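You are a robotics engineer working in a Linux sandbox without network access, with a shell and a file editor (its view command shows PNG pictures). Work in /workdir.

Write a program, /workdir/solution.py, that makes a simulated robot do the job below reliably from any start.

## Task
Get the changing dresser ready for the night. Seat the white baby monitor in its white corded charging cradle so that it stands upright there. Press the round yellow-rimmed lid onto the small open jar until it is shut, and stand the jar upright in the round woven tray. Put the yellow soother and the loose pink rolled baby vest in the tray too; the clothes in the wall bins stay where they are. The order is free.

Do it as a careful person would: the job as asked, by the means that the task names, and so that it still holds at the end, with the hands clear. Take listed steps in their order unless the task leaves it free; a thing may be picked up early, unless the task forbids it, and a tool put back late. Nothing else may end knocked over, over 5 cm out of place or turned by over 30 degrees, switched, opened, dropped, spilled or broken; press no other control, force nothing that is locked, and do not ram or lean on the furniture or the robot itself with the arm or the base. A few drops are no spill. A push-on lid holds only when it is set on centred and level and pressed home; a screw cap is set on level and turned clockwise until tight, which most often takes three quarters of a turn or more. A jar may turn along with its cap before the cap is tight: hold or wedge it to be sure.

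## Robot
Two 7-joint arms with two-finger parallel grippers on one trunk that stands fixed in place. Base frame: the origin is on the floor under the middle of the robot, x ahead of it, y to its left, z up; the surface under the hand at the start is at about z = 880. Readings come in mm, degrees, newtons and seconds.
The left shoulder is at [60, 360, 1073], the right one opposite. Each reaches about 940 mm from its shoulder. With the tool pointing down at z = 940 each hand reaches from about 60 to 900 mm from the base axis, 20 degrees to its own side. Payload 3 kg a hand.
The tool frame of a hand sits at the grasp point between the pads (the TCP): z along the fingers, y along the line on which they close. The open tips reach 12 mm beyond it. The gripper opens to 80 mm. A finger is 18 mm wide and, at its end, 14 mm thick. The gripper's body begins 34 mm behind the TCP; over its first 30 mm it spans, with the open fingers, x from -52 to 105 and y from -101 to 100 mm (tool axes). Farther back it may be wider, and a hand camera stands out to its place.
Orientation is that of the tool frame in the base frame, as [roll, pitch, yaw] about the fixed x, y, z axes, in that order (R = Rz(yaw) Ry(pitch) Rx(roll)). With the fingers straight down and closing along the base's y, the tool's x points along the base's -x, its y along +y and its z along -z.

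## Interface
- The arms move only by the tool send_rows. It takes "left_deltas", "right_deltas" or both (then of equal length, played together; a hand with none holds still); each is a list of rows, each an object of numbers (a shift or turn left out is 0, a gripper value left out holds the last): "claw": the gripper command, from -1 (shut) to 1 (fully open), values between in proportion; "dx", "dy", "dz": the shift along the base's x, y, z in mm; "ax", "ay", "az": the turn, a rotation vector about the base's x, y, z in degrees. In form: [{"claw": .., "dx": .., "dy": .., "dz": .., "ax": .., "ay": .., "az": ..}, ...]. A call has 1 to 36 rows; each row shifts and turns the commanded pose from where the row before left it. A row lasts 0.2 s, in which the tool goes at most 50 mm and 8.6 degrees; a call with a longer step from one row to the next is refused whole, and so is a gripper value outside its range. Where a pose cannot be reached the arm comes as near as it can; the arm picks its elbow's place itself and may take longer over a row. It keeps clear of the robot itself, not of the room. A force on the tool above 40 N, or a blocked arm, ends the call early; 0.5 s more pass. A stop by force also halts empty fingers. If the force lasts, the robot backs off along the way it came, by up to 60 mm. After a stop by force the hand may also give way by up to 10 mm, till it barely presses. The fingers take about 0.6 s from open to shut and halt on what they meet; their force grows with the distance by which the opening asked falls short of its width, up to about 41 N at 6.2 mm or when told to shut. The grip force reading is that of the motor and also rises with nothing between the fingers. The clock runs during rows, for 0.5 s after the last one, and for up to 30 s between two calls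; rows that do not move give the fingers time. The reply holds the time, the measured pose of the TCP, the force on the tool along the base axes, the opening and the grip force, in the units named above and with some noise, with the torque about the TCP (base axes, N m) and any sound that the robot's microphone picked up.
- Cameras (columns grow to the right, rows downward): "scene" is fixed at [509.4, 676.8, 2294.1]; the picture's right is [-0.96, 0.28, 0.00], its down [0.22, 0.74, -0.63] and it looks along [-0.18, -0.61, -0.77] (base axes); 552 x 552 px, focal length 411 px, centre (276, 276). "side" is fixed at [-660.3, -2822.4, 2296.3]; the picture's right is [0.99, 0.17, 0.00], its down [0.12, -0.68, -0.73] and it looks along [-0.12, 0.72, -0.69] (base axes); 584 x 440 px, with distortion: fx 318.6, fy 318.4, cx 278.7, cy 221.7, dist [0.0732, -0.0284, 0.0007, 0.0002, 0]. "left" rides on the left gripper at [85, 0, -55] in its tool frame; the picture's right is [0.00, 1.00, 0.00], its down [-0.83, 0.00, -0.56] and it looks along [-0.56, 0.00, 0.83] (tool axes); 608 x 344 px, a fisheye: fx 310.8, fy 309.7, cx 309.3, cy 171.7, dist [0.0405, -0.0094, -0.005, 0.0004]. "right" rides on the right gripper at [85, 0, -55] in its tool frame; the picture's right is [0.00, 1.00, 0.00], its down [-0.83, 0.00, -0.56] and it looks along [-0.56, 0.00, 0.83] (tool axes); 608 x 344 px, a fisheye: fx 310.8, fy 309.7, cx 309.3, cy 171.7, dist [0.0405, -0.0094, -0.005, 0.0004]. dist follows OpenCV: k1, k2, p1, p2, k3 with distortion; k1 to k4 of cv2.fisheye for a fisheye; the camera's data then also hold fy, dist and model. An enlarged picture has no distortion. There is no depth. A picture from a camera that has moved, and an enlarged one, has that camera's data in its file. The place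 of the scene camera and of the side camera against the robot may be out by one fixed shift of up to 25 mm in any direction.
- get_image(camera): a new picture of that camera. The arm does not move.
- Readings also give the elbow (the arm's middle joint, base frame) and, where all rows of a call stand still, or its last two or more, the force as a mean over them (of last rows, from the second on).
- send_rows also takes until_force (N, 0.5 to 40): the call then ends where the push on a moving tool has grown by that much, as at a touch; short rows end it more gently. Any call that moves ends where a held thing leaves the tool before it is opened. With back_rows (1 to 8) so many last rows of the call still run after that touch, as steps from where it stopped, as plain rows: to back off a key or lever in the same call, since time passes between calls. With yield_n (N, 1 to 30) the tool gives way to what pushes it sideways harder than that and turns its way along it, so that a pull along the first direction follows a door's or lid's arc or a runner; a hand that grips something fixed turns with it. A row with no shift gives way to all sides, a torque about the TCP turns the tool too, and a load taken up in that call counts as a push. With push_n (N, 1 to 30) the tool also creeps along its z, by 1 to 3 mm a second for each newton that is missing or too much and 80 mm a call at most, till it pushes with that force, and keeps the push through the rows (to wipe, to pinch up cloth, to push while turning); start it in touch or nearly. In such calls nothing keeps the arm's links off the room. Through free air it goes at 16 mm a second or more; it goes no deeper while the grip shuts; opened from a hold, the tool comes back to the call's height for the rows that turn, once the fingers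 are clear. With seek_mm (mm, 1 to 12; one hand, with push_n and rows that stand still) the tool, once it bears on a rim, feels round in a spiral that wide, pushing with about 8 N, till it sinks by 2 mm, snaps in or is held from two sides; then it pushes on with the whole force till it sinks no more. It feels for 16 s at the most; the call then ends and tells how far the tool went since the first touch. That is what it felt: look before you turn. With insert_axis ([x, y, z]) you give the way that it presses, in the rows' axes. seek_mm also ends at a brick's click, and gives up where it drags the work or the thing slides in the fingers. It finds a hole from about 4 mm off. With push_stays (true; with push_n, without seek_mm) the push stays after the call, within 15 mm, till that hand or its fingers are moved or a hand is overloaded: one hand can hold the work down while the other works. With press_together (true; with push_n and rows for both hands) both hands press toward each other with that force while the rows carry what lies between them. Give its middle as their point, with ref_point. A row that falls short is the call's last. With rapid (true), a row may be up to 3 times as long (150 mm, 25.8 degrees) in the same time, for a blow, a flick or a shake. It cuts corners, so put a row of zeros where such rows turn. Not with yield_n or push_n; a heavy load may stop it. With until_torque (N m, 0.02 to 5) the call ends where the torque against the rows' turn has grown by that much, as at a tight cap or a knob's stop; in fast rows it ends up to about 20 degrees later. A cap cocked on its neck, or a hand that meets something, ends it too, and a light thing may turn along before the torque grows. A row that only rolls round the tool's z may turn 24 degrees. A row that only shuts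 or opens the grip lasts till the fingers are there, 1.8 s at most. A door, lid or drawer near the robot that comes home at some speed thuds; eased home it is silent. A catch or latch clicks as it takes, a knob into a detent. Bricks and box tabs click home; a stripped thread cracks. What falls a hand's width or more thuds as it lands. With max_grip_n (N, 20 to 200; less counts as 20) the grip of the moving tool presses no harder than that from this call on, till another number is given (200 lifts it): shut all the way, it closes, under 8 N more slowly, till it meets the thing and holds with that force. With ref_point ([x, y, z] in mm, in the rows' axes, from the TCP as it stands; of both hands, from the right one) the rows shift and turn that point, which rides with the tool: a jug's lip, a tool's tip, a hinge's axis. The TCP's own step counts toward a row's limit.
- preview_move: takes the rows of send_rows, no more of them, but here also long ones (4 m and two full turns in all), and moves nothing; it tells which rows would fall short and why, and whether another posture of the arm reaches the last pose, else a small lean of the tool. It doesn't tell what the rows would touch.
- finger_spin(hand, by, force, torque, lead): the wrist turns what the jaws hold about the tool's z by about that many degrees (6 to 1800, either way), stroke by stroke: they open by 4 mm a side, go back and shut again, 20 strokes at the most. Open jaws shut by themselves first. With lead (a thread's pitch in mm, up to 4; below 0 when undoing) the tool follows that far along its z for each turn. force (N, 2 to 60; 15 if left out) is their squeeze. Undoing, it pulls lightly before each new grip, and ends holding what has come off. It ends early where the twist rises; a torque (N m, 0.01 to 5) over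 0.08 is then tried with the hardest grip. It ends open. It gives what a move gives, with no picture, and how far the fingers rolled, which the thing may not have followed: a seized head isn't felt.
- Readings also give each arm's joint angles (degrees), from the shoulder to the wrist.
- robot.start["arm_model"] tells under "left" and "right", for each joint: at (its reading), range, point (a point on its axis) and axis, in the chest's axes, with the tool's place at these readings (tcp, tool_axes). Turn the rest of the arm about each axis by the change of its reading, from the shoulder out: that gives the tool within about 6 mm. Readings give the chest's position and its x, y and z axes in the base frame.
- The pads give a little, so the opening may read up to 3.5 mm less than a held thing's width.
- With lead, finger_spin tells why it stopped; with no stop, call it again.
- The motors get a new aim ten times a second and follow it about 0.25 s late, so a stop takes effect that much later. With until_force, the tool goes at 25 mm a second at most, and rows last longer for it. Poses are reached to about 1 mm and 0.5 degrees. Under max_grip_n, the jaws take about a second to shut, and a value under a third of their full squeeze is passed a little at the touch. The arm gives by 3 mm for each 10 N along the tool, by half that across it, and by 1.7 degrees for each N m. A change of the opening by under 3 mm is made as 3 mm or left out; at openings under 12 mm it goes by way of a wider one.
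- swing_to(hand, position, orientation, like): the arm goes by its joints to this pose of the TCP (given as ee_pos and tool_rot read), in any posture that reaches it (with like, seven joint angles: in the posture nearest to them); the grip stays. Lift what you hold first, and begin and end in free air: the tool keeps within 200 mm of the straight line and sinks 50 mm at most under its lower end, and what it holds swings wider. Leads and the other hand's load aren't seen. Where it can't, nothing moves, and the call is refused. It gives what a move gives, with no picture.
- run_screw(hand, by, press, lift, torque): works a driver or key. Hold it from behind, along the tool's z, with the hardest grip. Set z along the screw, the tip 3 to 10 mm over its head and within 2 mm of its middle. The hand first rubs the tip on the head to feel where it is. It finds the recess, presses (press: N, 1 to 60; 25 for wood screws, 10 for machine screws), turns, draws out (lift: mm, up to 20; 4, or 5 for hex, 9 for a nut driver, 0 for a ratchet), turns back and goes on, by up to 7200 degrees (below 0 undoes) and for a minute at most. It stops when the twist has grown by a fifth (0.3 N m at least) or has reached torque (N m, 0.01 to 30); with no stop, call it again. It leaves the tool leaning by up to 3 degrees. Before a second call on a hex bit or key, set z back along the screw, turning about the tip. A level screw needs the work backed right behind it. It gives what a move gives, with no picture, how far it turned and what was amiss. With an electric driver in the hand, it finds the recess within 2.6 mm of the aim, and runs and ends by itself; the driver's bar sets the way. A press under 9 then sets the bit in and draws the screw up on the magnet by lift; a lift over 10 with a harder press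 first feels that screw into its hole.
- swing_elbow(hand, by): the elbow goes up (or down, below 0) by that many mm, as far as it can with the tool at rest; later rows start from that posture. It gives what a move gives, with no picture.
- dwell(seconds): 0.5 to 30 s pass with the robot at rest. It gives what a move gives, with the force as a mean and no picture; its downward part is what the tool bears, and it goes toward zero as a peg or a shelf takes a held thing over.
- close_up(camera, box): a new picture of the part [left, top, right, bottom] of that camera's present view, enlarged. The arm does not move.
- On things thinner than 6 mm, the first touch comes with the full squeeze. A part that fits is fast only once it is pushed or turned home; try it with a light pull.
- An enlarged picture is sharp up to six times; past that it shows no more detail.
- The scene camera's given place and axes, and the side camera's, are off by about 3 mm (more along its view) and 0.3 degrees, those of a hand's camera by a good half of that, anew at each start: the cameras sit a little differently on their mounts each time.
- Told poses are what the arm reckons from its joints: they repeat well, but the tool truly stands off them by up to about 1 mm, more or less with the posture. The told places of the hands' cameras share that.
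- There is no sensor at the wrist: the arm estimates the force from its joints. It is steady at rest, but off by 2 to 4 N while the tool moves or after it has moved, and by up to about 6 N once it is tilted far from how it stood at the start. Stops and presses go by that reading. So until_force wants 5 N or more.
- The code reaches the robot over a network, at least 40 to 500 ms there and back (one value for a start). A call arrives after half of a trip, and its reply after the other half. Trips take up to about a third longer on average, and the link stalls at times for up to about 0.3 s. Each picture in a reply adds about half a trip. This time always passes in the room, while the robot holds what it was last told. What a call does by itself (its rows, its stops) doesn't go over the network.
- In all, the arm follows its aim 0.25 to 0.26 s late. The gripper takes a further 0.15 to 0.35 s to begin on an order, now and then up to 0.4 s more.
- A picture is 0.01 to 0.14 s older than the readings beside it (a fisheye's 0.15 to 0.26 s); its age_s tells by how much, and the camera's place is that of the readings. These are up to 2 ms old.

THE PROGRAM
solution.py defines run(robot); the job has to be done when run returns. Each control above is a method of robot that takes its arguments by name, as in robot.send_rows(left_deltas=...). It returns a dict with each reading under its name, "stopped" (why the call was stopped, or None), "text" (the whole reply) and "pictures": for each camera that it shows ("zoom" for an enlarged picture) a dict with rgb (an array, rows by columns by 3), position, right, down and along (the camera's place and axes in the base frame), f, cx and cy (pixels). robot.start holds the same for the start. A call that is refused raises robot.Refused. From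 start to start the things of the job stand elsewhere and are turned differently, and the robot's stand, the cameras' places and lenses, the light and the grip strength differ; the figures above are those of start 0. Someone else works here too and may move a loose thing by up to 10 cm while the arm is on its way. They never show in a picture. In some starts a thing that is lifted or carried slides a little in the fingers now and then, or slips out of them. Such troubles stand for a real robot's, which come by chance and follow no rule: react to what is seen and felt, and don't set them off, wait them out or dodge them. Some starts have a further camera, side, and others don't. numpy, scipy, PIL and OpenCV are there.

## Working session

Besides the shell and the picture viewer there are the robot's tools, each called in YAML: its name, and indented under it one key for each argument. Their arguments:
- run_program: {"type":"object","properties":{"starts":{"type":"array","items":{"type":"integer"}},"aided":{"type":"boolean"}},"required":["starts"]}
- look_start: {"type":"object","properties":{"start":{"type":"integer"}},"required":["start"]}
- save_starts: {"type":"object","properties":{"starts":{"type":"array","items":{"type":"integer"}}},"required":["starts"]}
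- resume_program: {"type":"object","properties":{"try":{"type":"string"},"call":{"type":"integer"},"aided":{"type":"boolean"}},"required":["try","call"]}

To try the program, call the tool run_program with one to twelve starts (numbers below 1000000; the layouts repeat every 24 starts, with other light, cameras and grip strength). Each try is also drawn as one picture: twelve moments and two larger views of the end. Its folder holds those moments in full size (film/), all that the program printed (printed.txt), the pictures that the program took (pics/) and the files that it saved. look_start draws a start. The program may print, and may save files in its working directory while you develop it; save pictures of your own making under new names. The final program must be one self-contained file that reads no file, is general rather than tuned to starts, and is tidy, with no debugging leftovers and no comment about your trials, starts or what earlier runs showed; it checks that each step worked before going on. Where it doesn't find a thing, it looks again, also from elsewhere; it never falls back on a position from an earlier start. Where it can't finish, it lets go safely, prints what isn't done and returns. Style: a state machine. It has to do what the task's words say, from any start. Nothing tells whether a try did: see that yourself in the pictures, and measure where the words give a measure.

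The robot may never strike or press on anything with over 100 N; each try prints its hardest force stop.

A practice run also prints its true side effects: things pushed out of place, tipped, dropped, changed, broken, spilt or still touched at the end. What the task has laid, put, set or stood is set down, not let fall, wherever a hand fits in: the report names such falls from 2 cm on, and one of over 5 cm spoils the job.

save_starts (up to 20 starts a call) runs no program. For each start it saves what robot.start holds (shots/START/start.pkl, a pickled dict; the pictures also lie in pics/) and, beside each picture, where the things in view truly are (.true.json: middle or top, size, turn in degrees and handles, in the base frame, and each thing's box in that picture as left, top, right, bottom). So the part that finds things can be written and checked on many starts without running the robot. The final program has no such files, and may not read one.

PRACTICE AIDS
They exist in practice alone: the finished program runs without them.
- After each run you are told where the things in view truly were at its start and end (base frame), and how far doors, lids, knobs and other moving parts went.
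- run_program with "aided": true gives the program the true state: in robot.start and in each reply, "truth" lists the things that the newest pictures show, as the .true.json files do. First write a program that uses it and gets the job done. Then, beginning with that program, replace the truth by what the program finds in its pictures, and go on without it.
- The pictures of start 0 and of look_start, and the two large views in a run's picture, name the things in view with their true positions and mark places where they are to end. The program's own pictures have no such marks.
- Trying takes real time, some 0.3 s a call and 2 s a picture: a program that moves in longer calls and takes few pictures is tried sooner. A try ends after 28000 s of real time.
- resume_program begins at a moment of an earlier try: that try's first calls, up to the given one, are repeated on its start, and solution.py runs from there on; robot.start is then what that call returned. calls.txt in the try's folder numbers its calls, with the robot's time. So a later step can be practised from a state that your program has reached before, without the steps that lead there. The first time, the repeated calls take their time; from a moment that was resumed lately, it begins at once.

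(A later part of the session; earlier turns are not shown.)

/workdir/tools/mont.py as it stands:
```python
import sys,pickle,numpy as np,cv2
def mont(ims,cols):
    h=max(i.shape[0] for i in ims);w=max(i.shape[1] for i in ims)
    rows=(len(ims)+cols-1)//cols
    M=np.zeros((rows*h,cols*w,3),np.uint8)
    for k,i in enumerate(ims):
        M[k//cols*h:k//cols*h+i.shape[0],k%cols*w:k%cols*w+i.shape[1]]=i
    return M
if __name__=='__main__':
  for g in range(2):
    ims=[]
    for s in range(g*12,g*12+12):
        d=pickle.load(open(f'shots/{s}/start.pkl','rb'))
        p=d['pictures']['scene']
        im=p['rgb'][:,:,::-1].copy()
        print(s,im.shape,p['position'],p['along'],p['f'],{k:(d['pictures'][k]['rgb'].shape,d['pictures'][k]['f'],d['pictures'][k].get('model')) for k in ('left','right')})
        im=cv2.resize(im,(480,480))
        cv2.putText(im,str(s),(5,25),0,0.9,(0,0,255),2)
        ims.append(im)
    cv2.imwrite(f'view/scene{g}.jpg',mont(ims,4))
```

View /workdir/view/left0.jpg

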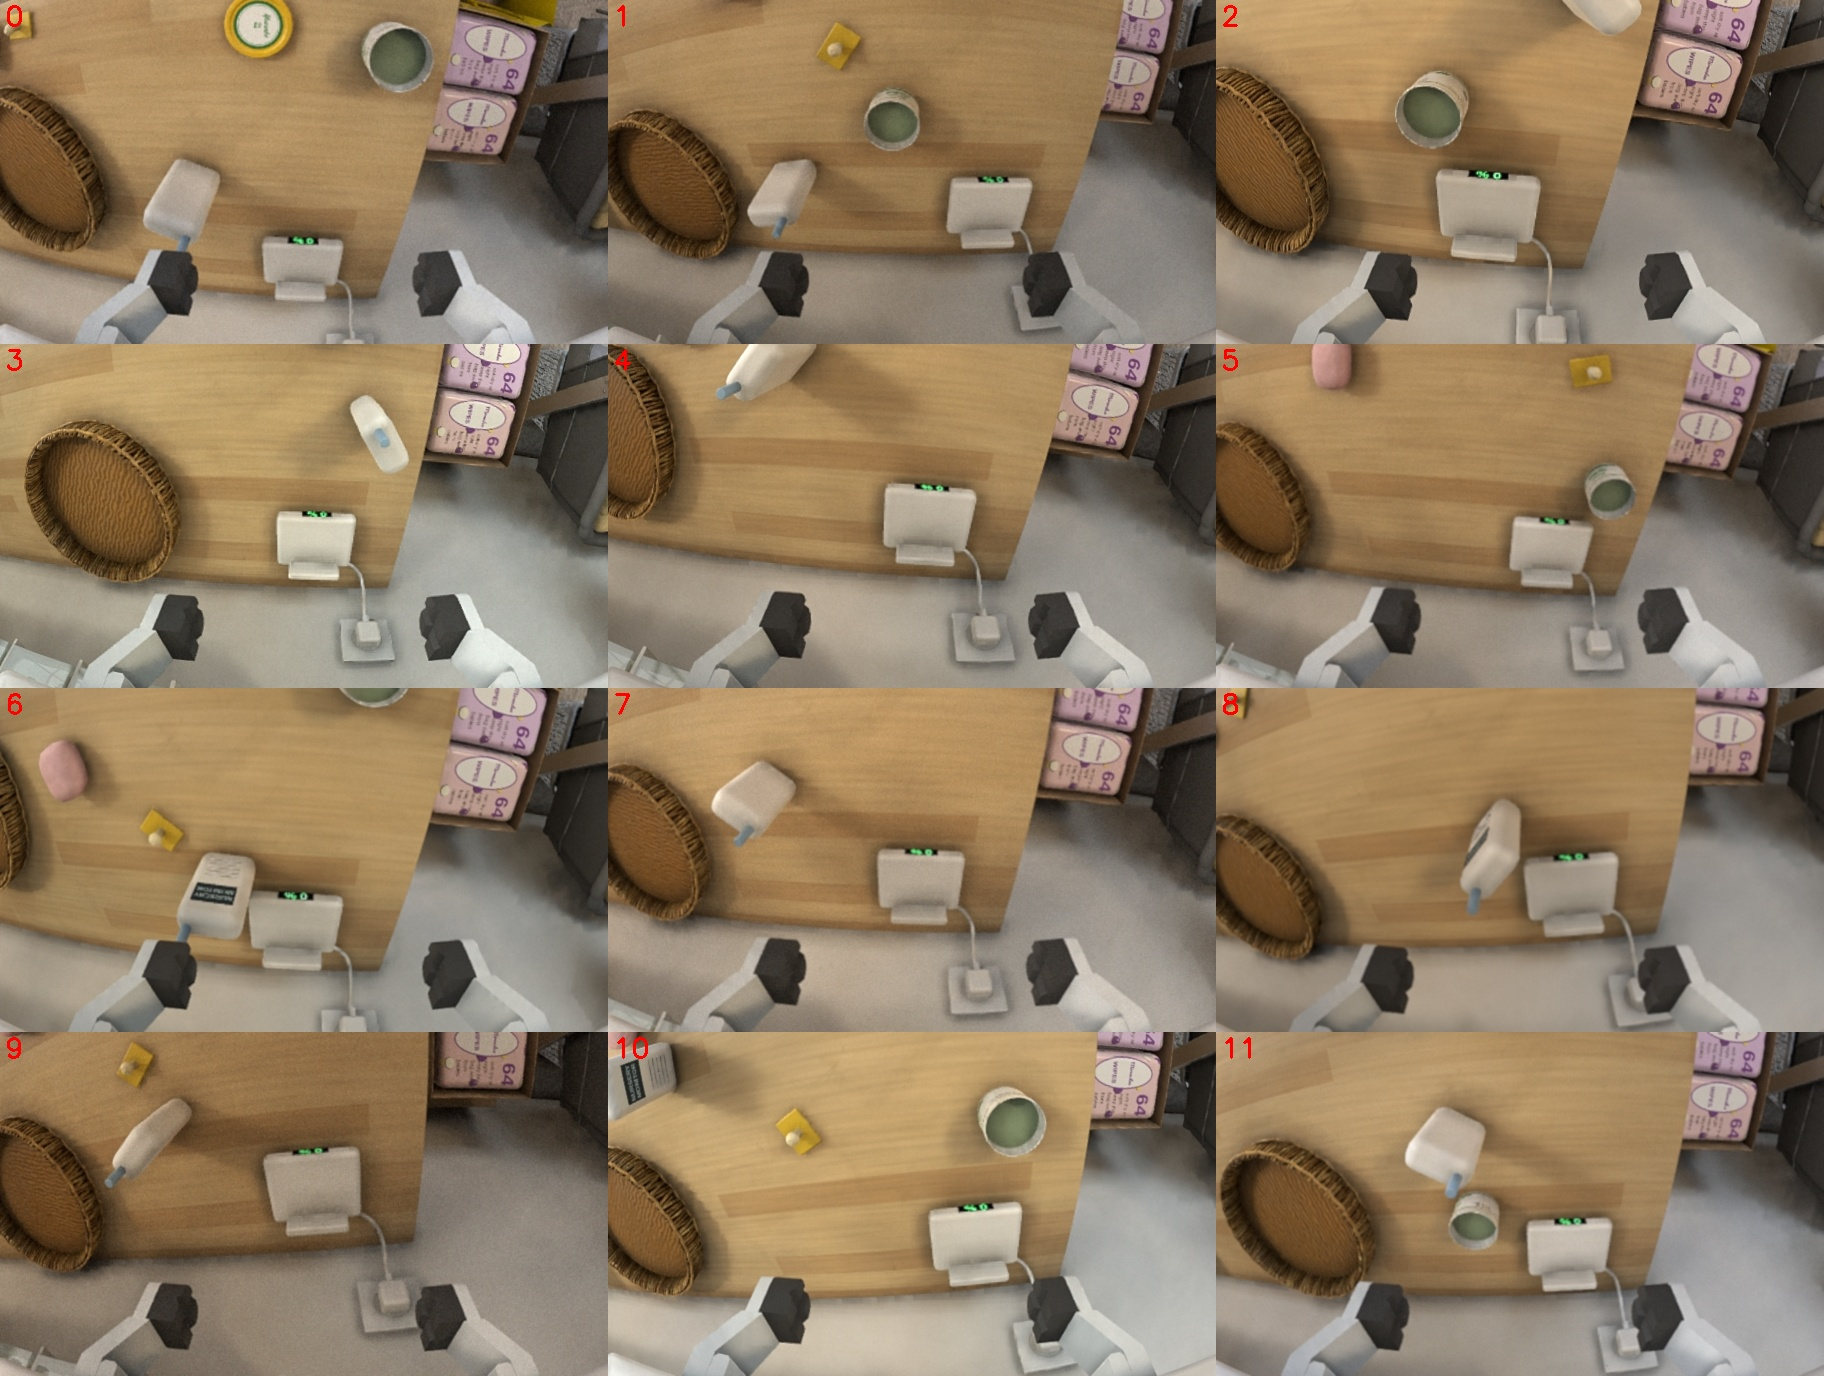

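```bash
cd /workdir; cat > tools/base.py <<'E'
import math, pickle, time
import numpy as np, cv2
from scipy.spatial.transform import Rotation as Rot
def Rz(a): return Rot.from_euler('z',a,degrees=True).as_matrix()
def Ry(a): return Rot.from_euler('y',a,degrees=True).as_matrix()
DOWN=np.diag([-1.,1,-1])
def tool(yaw=0,tilt=0): return Rz(yaw)@Ry(-tilt)@DOWN
class B:
    def __init__(s,robot):
        s.r=robot; s.last=robot.start; s.n=0; s.claw={'left':1,'right':1}
    def pose(s,h):
        return np.array(s.last[h+'_ee_pos']),Rot.from_euler('xyz',s.last[h+'_tool_rot'],degrees=True).as_matrix()
    def go(s,h,p,R=None,step=40,claw=None,**kw):
        p0,R0=s.pose(h)
        if R is None: R=R0
        d=np.array(p,float)-p0; rv=Rot.from_matrix(R@R0.T).as_rotvec(degrees=True)
        n=max(1,int(math.ceil(max(np.linalg.norm(d)/step,np.linalg.norm(rv)/8))))
        row=dict(zip(['dx','dy','dz','ax','ay','az'],[float(x) for x in np.r_[d,rv]/n]))
        if claw is not None: row['claw']=claw
        rows=[row]*n
        while rows:
            t=time.time()
            s.last=s.r.send_rows(**{h+'_deltas':rows[:36]},**kw); rows=rows[36:]
            print('go',h,np.round(p),'->',s.last[h+'_ee_pos'],s.last[h+'_tool_rot'],s.last['stopped'],'F',s.last[h+'_force'],'w',s.last[h+'_gripper_width'],s.last[h+'_finger_force'],'J',s.last[h+'_joint angles'],list(s.last.get('pictures',{})),'t',s.last['t'],round(time.time()-t,1))
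            if s.last['stopped']: print(s.last['text']); break
        return s.last
    def save(s,name,r):
        pickle.dump({k:v for k,v in r.items()},open(name+'.pkl','wb'))
E
cat tools/base.py > solution.py; cat >> solution.py <<'E'
def run(robot):
    b=B(robot)
    T={t['name']:t for t in robot.start['truth'] if t.get('centre',[0,0,0])[2]<1100}
    print(robot.start.keys()); print([m for m in dir(robot) if not m.startswith('__')])
    def view(h,name,c,yaw,tilt,dist,zoom=80):
        R=tool(yaw,tilt)
        al=R@np.array([-.56,0,.83]); cam=np.array(c)-al*dist
        p=cam-R@np.array([85,0,-55])
        r=b.go(h,p,R)
        t=time.time()
        r=robot.get_image(camera=h); b.save(name,r); print(time.time()-t)
        z=robot.close_up(camera=h,box=[309-zoom,172-zoom,309+zoom,172+zoom]); b.save(name+'z',z)
        print(time.time()-t,{k:(v if k!='rgb' else v.shape) for k,v in z['pictures']['zoom'].items()}, z.keys())
        return r,z
    r,z=view('left','mon',T['baby monitor']['centre'],-25,20,330)
    print(b.last['text']); print(r['text']); print(z['text'])
    view('left','cradle',T['monitor cradle']['centre'],0,20,300)
    view('left','cradle2',T['monitor cradle']['centre'],-50,25,300)
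    view('left','jar',T['clay mask jar']['centre'],0,20,220)
    view('left','lid',T['lid']['centre'],0,20,220)
    view('left','lid2',T['lid']['centre'],0,-20,220)
    b.go('left',[400,300,1150],tool(0,0))
    view('right','soother',T['soother']['centre'],0,20,200)
    view('right','vest',T['rolled baby vest']['centre'],0,20,200)
    view('right','tray',T['seagrass tray']['centre'],0,20,400,150)
    b.go('right',[400,-200,1200],tool(0,50))
    b.save('wall',robot.get_image(camera='right'))
    print(robot.preview_move(right_deltas=[{'dx':700}])['text'])
    print(robot.preview_move(right_deltas=[{'dx':10}]))
E
```

```text
(no output)
```

run_program:
  starts: [0]
  aided: true

```text
start 0: the program ran to its end; ended at 23 s after 32 calls; force stops 0; side effects: none; picture: runs/003_start0/film.png
truly, at the start (base frame, mm): baby monitor middle [680.0, 60.0, 951.0], turned 65.0 degrees; monitor cradle seat top [842.0, 197.0, 908.0], turned -93.0 degrees; shaver charger middle [-1646.0, -2200.0, 875.0], turned 87.0 degrees; clay mask jar middle [522.0, 295.0, 905.0], turned 30.0 degrees; seagrass tray middle [676.0, -252.0, 904.0], turned -98.0 degrees; soother middle [445.0, -174.0, 895.0], turned 82.0 degrees; rolled baby vest middle [450.0, -261.0, 902.0], turned 86.0 degrees; lid middle [496.0, 157.0, 885.0], turned -3.0 degrees; week rack wednesday bin middle [866.0, -163.0, 1194.0], turned to -0.0 degrees (shut 0.0, open 48.0); week rack thursday bin middle [858.0, -295.0, 1194.0], turned to -0.0 degrees (shut 0.0, open 48.0); week rack monday bin middle [881.0, 101.0, 1194.0], turned to -0.0 degrees (shut 0.0, open 48.0); week rack tuesday bin middle [874.0, -31.0, 1194.0], turned to -0.0 degrees (shut 0.0, open 48.0); week rack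 friday bin middle [850.0, -427.0, 1194.0], turned to -0.0 degrees (shut 0.0, open 48.0); monitor cradle middle [842.0, 197.0, 910.0], turned -93.0 degrees; tissue box middle [850.0, -214.0, 1464.0], turned -93.0 degrees; stacking rings middle [838.0, -414.0, 1447.0], turned -93.0 degrees
truly, at the end (base frame, mm): baby monitor middle [680.0, 60.0, 951.0], turned 65.0 degrees; monitor cradle seat top [842.0, 197.0, 908.0], turned -93.0 degrees; shaver charger middle [-1646.0, -2200.0, 875.0], turned 87.0 degrees; clay mask jar middle [522.0, 295.0, 905.0], turned 30.0 degrees; seagrass tray middle [676.0, -252.0, 904.0], turned -98.0 degrees; soother middle [445.0, -174.0, 895.0], turned 82.0 degrees; rolled baby vest middle [450.0, -261.0, 902.0], turned 86.0 degrees; lid middle [496.0, 157.0, 885.0], turned -3.0 degrees
truly, parts that move: week rack wednesday bin turns from 0 (shut) to 48 (open) degrees: -0 at the start, -0 to -0 on the way, -0 at the end; week rack thursday bin turns from 0 (shut) to 48 (open) degrees: -0 at the start, -0 to -0 on the way, -0 at the end; week rack monday bin turns from 0 (shut) to 48 (open) degrees: -0 at the start, -0 to -0 on the way, -0 at the end; week rack tuesday bin turns from 0 (shut) to 48 (open) degrees: -0 at the start, -0 to -0 on the way, -0 at the end; week rack friday bin turns from 0 (shut) to 48 (open) degrees: -0 at the start, -0 to -0 on the way, -0 at the end; changing dresser nappy drawer slides from 0 (shut) to 340 (open) mm: 0 at the start, 0 to 0 on the way, 0 at the end
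3548564910889
3.1776158809661865 {'position': array([ 288. , -261.2, 1020.4]), 'right': array([8.0e-04, 1.0e+00, 2.1e-03]), 'down': array([ 0.5863, -0.0023,  0.81  ]), 'along': array([ 8.100e-01,  6.000e-04, -5.863e-01]), 'f': 1130.3, 'cx': 305.1, 'cy': 302.8, 'age_s': 0.213, 'rgb': (608, 608, 3)} dict_keys(['stopped', 'text', '3.64 times; it has an f, cx and cy of its own', 'truth', 'pictures'])
go right [ 451. -252. 1117.] -> [450.8, -252.4, 1116.6] [179.9, 19.8, 179.9] None F [-0.2, -0.4, 0.4] w 79.9 0.0 J [23.3, -37.7, -5.8, 152.8, -13.2, 46.5, 25.7] [] t 20.3 4.9
1.5110890865325928
3.2959532737731934 {'position': array([ 352.2, -252.1, 1139.9]), 'right': array([0.0017, 1.    , 0.0027]), 'down': array([ 0.5864, -0.0032,  0.8101]), 'along': array([ 8.101e-01,  2.000e-04, -5.864e-01]), 'f': 538.3, 'cx': 304.5, 'cy': 303.1, 'age_s': 0.202, 'rgb': (608, 608, 3)} dict_keys(['stopped', 'text', '1.73 times; it has an f, cx and cy of its own', 'truth', 'pictures'])
go right [ 400 -200 1200] -> [398.9, -199.3, 1199.4] [-179.2, 50.1, -179.4] None F [1.1, -2.8, 1.5] w 79.9 0.1 J [18.1, -58.3, 11.2, 163.5, -23.9, 31.1, 43.6] [] t 22.1 2.8
right hand would fall short: row 1 (row 1: the arm is stretched; short by 148.0 mm and 0.0 degrees; no clear posture reaches the last pose from here)
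{'stopped': None, 'text': 'every row is in reach', 'every row is in reach': '', 'truth': [{'name': 'baby monitor', 'centre': [680.0, 60.0, 951.0], 'size': [66.0, 34.0, 142.0], 'yaw': 65.0, 'tilt': 0, 'foot_top_z': [880.0, 1022.0]}, {'name': 'monitor cradle seat', 'top': [842.0, 197.0, 908.0], 'size': [100.0, 64.0], 'yaw': -93.0}, {'name': 'shaver charger', 'centre': [-1646.0, -2200.0, 875.0], 'size': [110.0, 130.0, 30.0], 'yaw': 87.0, 'tilt': 0, 'foot_top_z': [860.0, 890.0]}, {'name': 'clay mask jar', 'centre': [522.0, 295.0, 905.0], 'size': [64.0, 64.0, 49.0], 'yaw': 30.0, 'tilt': 0, 'foot_top_z': [880.0, 929.0]}, {'name': 'seagrass tray', 'centre': [676.0, -252.0, 904.0], 'size': [306.0, 306.0, 48.0], 'yaw': -98.0, 'tilt': 0, 'foot_top_z': [880.0, 928.0]}, {'name': 'soother', 'centre': [445.0, -174.0, 895.0], 'size': [50.0, 36.0, 31.0], 'yaw': 82.0, 'tilt': 0, 'foot_top_z': [880.0, 911.0]}, {'name': 'rolled baby vest', 'centre': [450.0, -261.0, 902.0], 'size': [48.0, 68.0, 45.0], 'yaw': 86.0, 'tilt': 0, 'foot_top_z': [880.0, 925.0]}, {'name': 'lid', 'centre': [496.0, 157.0, 885.0], 'size': [72.0, 72.0, 10.0], 'yaw': -3.0, 'tilt': 0, 'foot_top_z': [880.0, 889.0]}], 'pictures': {}}
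```

```bash
cd /workdir; ls runs/*; ls runs/003_start0/*; cat runs/003_start0/printed.txt | cut -c1-420; cat runs/003_start0/calls.txt | cut -c1-200 | head -20
```

```text
calls.txt
cradle.pkl
cradle2.pkl
cradle2z.pkl
cradlez.pkl
film
film.png
jar.pkl
jarz.pkl
lid.pkl
lid2.pkl
lid2z.pkl
lidz.pkl
mon.pkl
monz.pkl
pics
printed.txt
solution.py
soother.pkl
sootherz.pkl
tray.pkl
trayz.pkl
vest.pkl
vestz.pkl
wall.pkl
runs/003_start0/calls.txt
runs/003_start0/cradle.pkl
runs/003_start0/cradle2.pkl
runs/003_start0/cradle2z.pkl
runs/003_start0/cradlez.pkl
runs/003_start0/film.png
runs/003_start0/jar.pkl
runs/003_start0/jarz.pkl
runs/003_start0/lid.pkl
runs/003_start0/lid2.pkl
runs/003_start0/lid2z.pkl
runs/003_start0/lidz.pkl
runs/003_start0/mon.pkl
runs/003_start0/monz.pkl
runs/003_start0/printed.txt
runs/003_start0/solution.py
runs/003_start0/soother.pkl
runs/003_start0/sootherz.pkl
runs/003_start0/tray.pkl
runs/003_start0/trayz.pkl
runs/003_start0/vest.pkl
runs/003_start0/vestz.pkl
runs/003_start0/wall.pkl

runs/003_start0/film:
00_0s.png
01_0s.png
02_6s.png
03_6s.png
04_6s.png
05_12s.png
06_12s.png
07_18s.png
08_18s.png
09_18s.png
10_23s.png
11_23s.png

runs/003_start0/pics:
000_left.json
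000_left.png
000_right.json
000_right.png
000_scene.json
000_scene.png
000_side.json
000_side.png
002_left.json
002_left.png
003_zoom.json
003_zoom.png
005_left.json
005_left.png
006_zoom.json
006_zoom.png
009_left.json
009_left.png
010_zoom.json
010_zoom.png
012_left.json
012_left.png
013_zoom.json
013_zoom.png
015_left.json
015_left.png
016_zoom.json
016_zoom.png
019_left.json
019_left.png
020_zoom.json
020_zoom.png
023_right.json
023_right.png
024_zoom.json
024_zoom.png
027_right.json
027_right.png
028_zoom.json
028_zoom.png
030_right.json
030_right.png
031_zoom.json
031_zoom.png
033_right.json
033_right.png
dict_keys(['stopped', 'text', 't', 'left_ee_pos', 'left_tool_rot', 'left_force', 'left_wrist_torque', 'left_gripper_width', 'left_finger_force', 'left_joint angles', 'left_elbow', 'right_ee_pos', 'right_tool_rot', 'right_force', 'right_wrist_torque', 'right_gripper_width', 'right_finger_force', 'right_joint angles', 'right_elbow', 'chest position', 'chest axes', 'truth', 'pictures', 'arm_model'])
['Refused', '_answer', '_n', 'start']
go left [ 527.  131. 1123.] -> [527.1, 131.2, 1123.3] [179.9, 20.0, 154.9] None F [-1.1, 0.4, -1.0] w 79.9 0.2 J [17.6, -16.5, 8.3, 135.0, 2.9, 41.4, -1.0] [] t 1.4 3.2
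1.614116907119751
2.972348213195801 {'position': array([ 437.1,  173.1, 1145. ]), 'right': array([0.4233, 0.906 , 0.0015]), 'down': array([ 0.5314, -0.2496,  0.8096]), 'along': array([ 0.7338, -0.3419, -0.587 ]), 'f': 1130.3, 'cx': 305.1, 'cy': 302.8, 'age_s': 0.219, 'rgb': (608, 608, 3)} dict_keys(['stopped', 'text', '3.64 times; it has an f, cx and cy of its own', 'truth', 'pictures'])
t: 1.4
left_ee_pos: [527.1, 131.2, 1123.3]
left_tool_rot: [179.9, 20.0, 154.9]
left_force: [-1.1, 0.4, -1.0]
left_wrist_torque: [-0.04, -0.1, 0.0]
left_gripper_width: 79.9
left_finger_force: 0.2
left_joint angles: [17.6, -16.5, 8.3, 135.0, 2.9, 41.4, -1.0]
left_elbow: [44.9, 352.0, 1398.9]
right_ee_pos: [529.2, -208.4, 1178.1]
right_tool_rot: [-180.0, 0.0, -180.0]
right_force: [-0.1, 0.2, 0.2]
right_wrist_torque: [0.04, 0.0, 0.08]
right_gripper_width: 79.9
right_finger_force: 0.1
right_joint angles: [9.5, -12.5, 7.6, 116.6, 1.7, 75.9, 16.5]
right_elbow: [68.9, -347.0, 1399.1]
left joints allow a turn about the tool's z of: [220.0, -160.0]
chest position: [0.1, 0.1, 1073.0]
chest axes: [[1.0, 0.0001, 0.0], [-0.0001, 1.0, -0.0001], [0.0, 0.0001, 1.0]]
taken
3.64 times; it has an f, cx and cy of its own
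go left [ 698.  197. 1064.] -> [697.6, 197.5, 1063.4] [-179.9, 19.9, -180.0] None F [-1.7, -1.4, -1.4] w 79.9 0.0 J [10.2, 10.7, 5.0, 112.1, -9.5, 38.3, 21.4] [] t 3.3 3.8
1.2103960514068604
2.6724817752838135 {'position': array([ 598.7,  198.1, 1084.9]), 'right': array([0.0022, 1.    , 0.    ]), 'down': array([ 0.5856, -0.0013,  0.8106]), 'along': array([ 0.8106, -0.0018, -0.5856]), 'f': 1130.3, 'cx': 305.1, 'cy': 302.8, 'age_s': 0.214, 'rgb': (608, 608, 3)} dict_keys(['stopped', 'text', '3.64 times; it has an f, cx and cy of its own', 'truth', 'pictures'])
go left [ 741.  317. 1051.] -> [740.7, 315.3, 1051.1] [180.0, 25.2, 129.7] None F [-1.2, 0.6, -0.3] w 79.9 0.1 J [-12.2, 17.3, 14.0, 104.6, 21.7, 44.0, -63.5] [] t 5.7 4.6
1.8465423583984375
3.077972650527954 {'position': array([ 676.6,  393.7, 1063.4]), 'right': array([ 0.7676,  0.6409, -0.0017]), 'down': array([ 0.3283, -0.3908,  0.86  ]), 'along': array([ 0.5505, -0.6607, -0.5104]), 'f': 1130.3, 'cx': 305.1, 'cy': 302.8, 'age_s': 0.21, 'rgb': (608, 608, 3)} dict_keys(['stopped', 'text', '3.64 times; it has an f, cx and cy of its own', 'truth', 'pictures'])
go left [ 442.  295. 1012.] -> [442.1, 297.1, 1010.6] [-180.0, 20.0, -179.8] None F [-0.3, -0.4, 0.0] w 79.9 0.1 J [-10.0, -34.2, 24.5, 165.7, 19.8, 27.6, -3.0] [] t 8.4 4.6
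1.1895992755889893
2.5516743659973145 {'position': array([ 342.9,  297. , 1033. ]), 'right': array([-0.0044,  1.    ,  0.0014]), 'down': array([0.585 , 0.0014, 0.8111]), 'along': array([ 0.8111,  0.0044, -0.585 ]), 'f': 1130.3, 'cx': 305.1, 'cy': 302.8, 'age_s': 0.223, 'rgb': (608, 608, 3)} dict_keys(['stopped', 'text', '3.64 times; it has an f, cx and cy of its own', 'truth', 'pictures'])
go left [416. 157. 992.] -> [416.7, 156.2, 992.3] [179.8, 20.1, -179.7] None F [0.0, -0.3, -2.2] w 79.9 0.0 J [-7.5, -31.0, 45.3, 161.1, 21.4, 26.6, 19.0] [] t 10.2 3.2
1.2335083484649658
2.513537883758545 {'position': array([ 317.5,  156.1, 1014.4]), 'right': array([-0.004 ,  1.    ,  0.0018]), 'down': array([0.585 , 0.0009, 0.8111]), 'along': array([ 0.8111,  0.0043, -0.5849]), 'f': 1130.3, 'cx': 305.1, 'cy': 302.8, 'age_s': 0.218, 'rgb': (608, 608, 3)} dict_keys(['stopped', 'text', '3.64 times; it has an f, cx and cy of its own', 'truth', 'pictures'])
go left [ 504.  157. 1018.] -> [504.4, 157.7, 1018.4] [-179.6, -20.5, 179.8] None F [-0.6, 0.1, -0.1] w 79.9 0.1 J [-18.5, 5.3, 40.9, 119.1, 4.8, 75.7, 20.8] [] t 12.3 3.8
1.411133050918579
2.7540364265441895 {'position': array([ 442.9,  158.4, 1099.5]), 'right': array([ 0.0013,  1.    , -0.0058]), 'down': array([9.714e-01, 2.000e-04, 2.376e-01]), 'along': array([ 0.2376, -0.0059, -0.9714]), 'f': 1130.3, 'cx': 305.1, 'cy': 302.8, 'age_s': 0.224, 'rgb': (608, 608, 3)} dict_keys(['stopped', 'text', '3.64 times; it has an f, cx and cy of its own', 'truth', 'pictures'])
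go left [ 400  300 1150] -> [398.7, 299.8, 1148.9] [-179.9, 0.6, -180.0] None F [-0.2, -0.1, -1.3] w 79.9 0.1 J [-19.1, -43.6, 22.7, 143.3, 16.0, 77.8, -5.5] [] t 14.5 4.3
go right [ 382. -174.  990.] -> [381.7, -173.5, 990.5] [179.9, 20.1, 179.9] None F [1.8, -1.4, 2.1] w 79.9 0.1 J [14.4, -33.5, 21.6, 168.5, 1.3, 26.3, 33.4] [] t 16.7 4.7
1.709671974182129
2.9896860122680664 {'position': array([ 283. , -174. , 1014.2]), 'right': array([0.0018, 1.    , 0.0026]), 'down': array([ 0.586 , -0.0032,  0.8103]), 'along': array([ 0.8103,  0.    , -0.586 ]), 'f': 1130.3, 'cx': 305.1, 'cy': 302.8, 'age_s': 0.215, 'rgb': (608, 608, 3)} dict_keys(['stopped', 'text', '3.64 times; it has an f, cx and cy of its own', 'truth', 'pictures'])
go right [ 387. -261.  997.] -> [386.8, -261.3, 997.7] [179.9, 20.0, 179.9] None F [-1.8, 0.7, 1.6] w 79.9 0.0 J [20.9, -41.3, -4.8, 173.7, -18.1, 29.4, 31.2] [] t 18.5 5.1
1.4563548564910889
3.1776158809661865 {'position': array([ 288. , -261.2, 1020.4]), 'right': array([8.0e-04, 1.0e+00, 2.1e-03]), 'down': array([ 0.5863, -0.0023,  0.81  ]), 'along': array([ 8.100e-01,  6.000e-04, -5.863e-01]), 'f': 1130.3, 'cx': 305.1, 'cy': 302.8, 'age_s': 0.213, 'rgb': (608, 608, 3)} dict_keys(['stopped', 'text', '3.64 times; it has an f, cx and cy of its own', 'truth', 'pictures'])
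go right [ 451. -252. 1117.] -> [450.8, -252.4, 1116.6] [179.9, 19.8, 179.9] None F [-0.2, -0.4, 0.4] w 79.9 0.0 J [23.3, -37.7, -5.8, 152.8, -13.2, 46.5, 25.7] [] t 20.3 4.9
1.5110890865325928
3.2959532737731934 {'position': array([ 352.2, -252.1, 1139.9]), 'right': array([0.0017, 1.    , 0.0027]), 'down': array([ 0.5864, -0.0032,  0.8101]), 'along': array([ 8.101e-01,  2.000e-04, -5.864e-01]), 'f': 538.3, 'cx': 304.5, 'cy': 303.1, 'age_s': 0.202, 'rgb': (608, 608, 3)} dict_keys(['stopped', 'text', '1.73 times; it has an f, cx and cy of its own', 'truth', 'pictures'])
go right [ 400 -200 1200] -> [398.9, -199.3, 1199.4] [-179.2, 50.1, -179.4] None F [1.1, -2.8, 1.5] w 79.9 0.1 J [18.1, -58.3, 11.2, 163.5, -23.9, 31.1, 43.6] [] t 22.1 2.8
right hand would fall short: row 1 (row 1: the arm is stretched; short by 148.0 mm and 0.0 degrees; no clear posture reaches the last pose from here)
{'stopped': None, 'text': 'every row is in reach', 'every row is in reach': '', 'truth': [{'name': 'baby monitor', 'centre': [680.0, 60.0, 951.0], 'size': [66.0, 34.0, 142.0], 'yaw': 65.0, 'tilt': 0, 'foot_top_z': [880.0, 1022.0]}, {'name': 'monitor cradle seat', 'top': [842.0, 197.0, 908.0], 'size': [100.0, 64.0], 'yaw': -93.0}, {'name': 'shaver charger', 'centre': [-1646.0, -2200.0, 875.0], 'size': [110.0, 130.0, 3
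1 1.4 s send_rows
2 1.5 s get_image
3 1.7 s close_up
4 3.3 s send_rows
5 3.4 s get_image
6 3.6 s close_up
7 5.7 s send_rows
8 5.8 s get_image
9 6.0 s close_up
10 8.4 s send_rows
11 8.5 s get_image
12 8.7 s close_up
13 10.2 s send_rows
14 10.3 s get_image
15 10.5 s close_up
16 12.3 s send_rows
17 12.5 s get_image
18 12.6 s close_up
19 14.5 s send_rows
20 16.7 s send_rows
```

```bash
cd /workdir; cat > tools/show.py <<'E'
import sys,cv2
sys.path.insert(0,'/workdir/tools')
from mont import mont
out,cols=sys.argv[1],int(sys.argv[2])
ims=[]
for f in sys.argv[3:]:
    i=cv2.imread(f); cv2.putText(i,f.split('/')[-1],(4,14),0,0.5,(0,0,255),1); ims.append(i)
cv2.imwrite('/workdir/view/'+out,mont(ims,cols))
E
python3 tools/show.py a.jpg 3 runs/003_start0/pics/*zoom.png;  python3 tools/show.py b.jpg 3 runs/003_start0/pics/0{02,05,09,12,15,19}_left.png runs/003_start0/pics/0{23,27,30,33}_right.png
```

```text
(no output)
```

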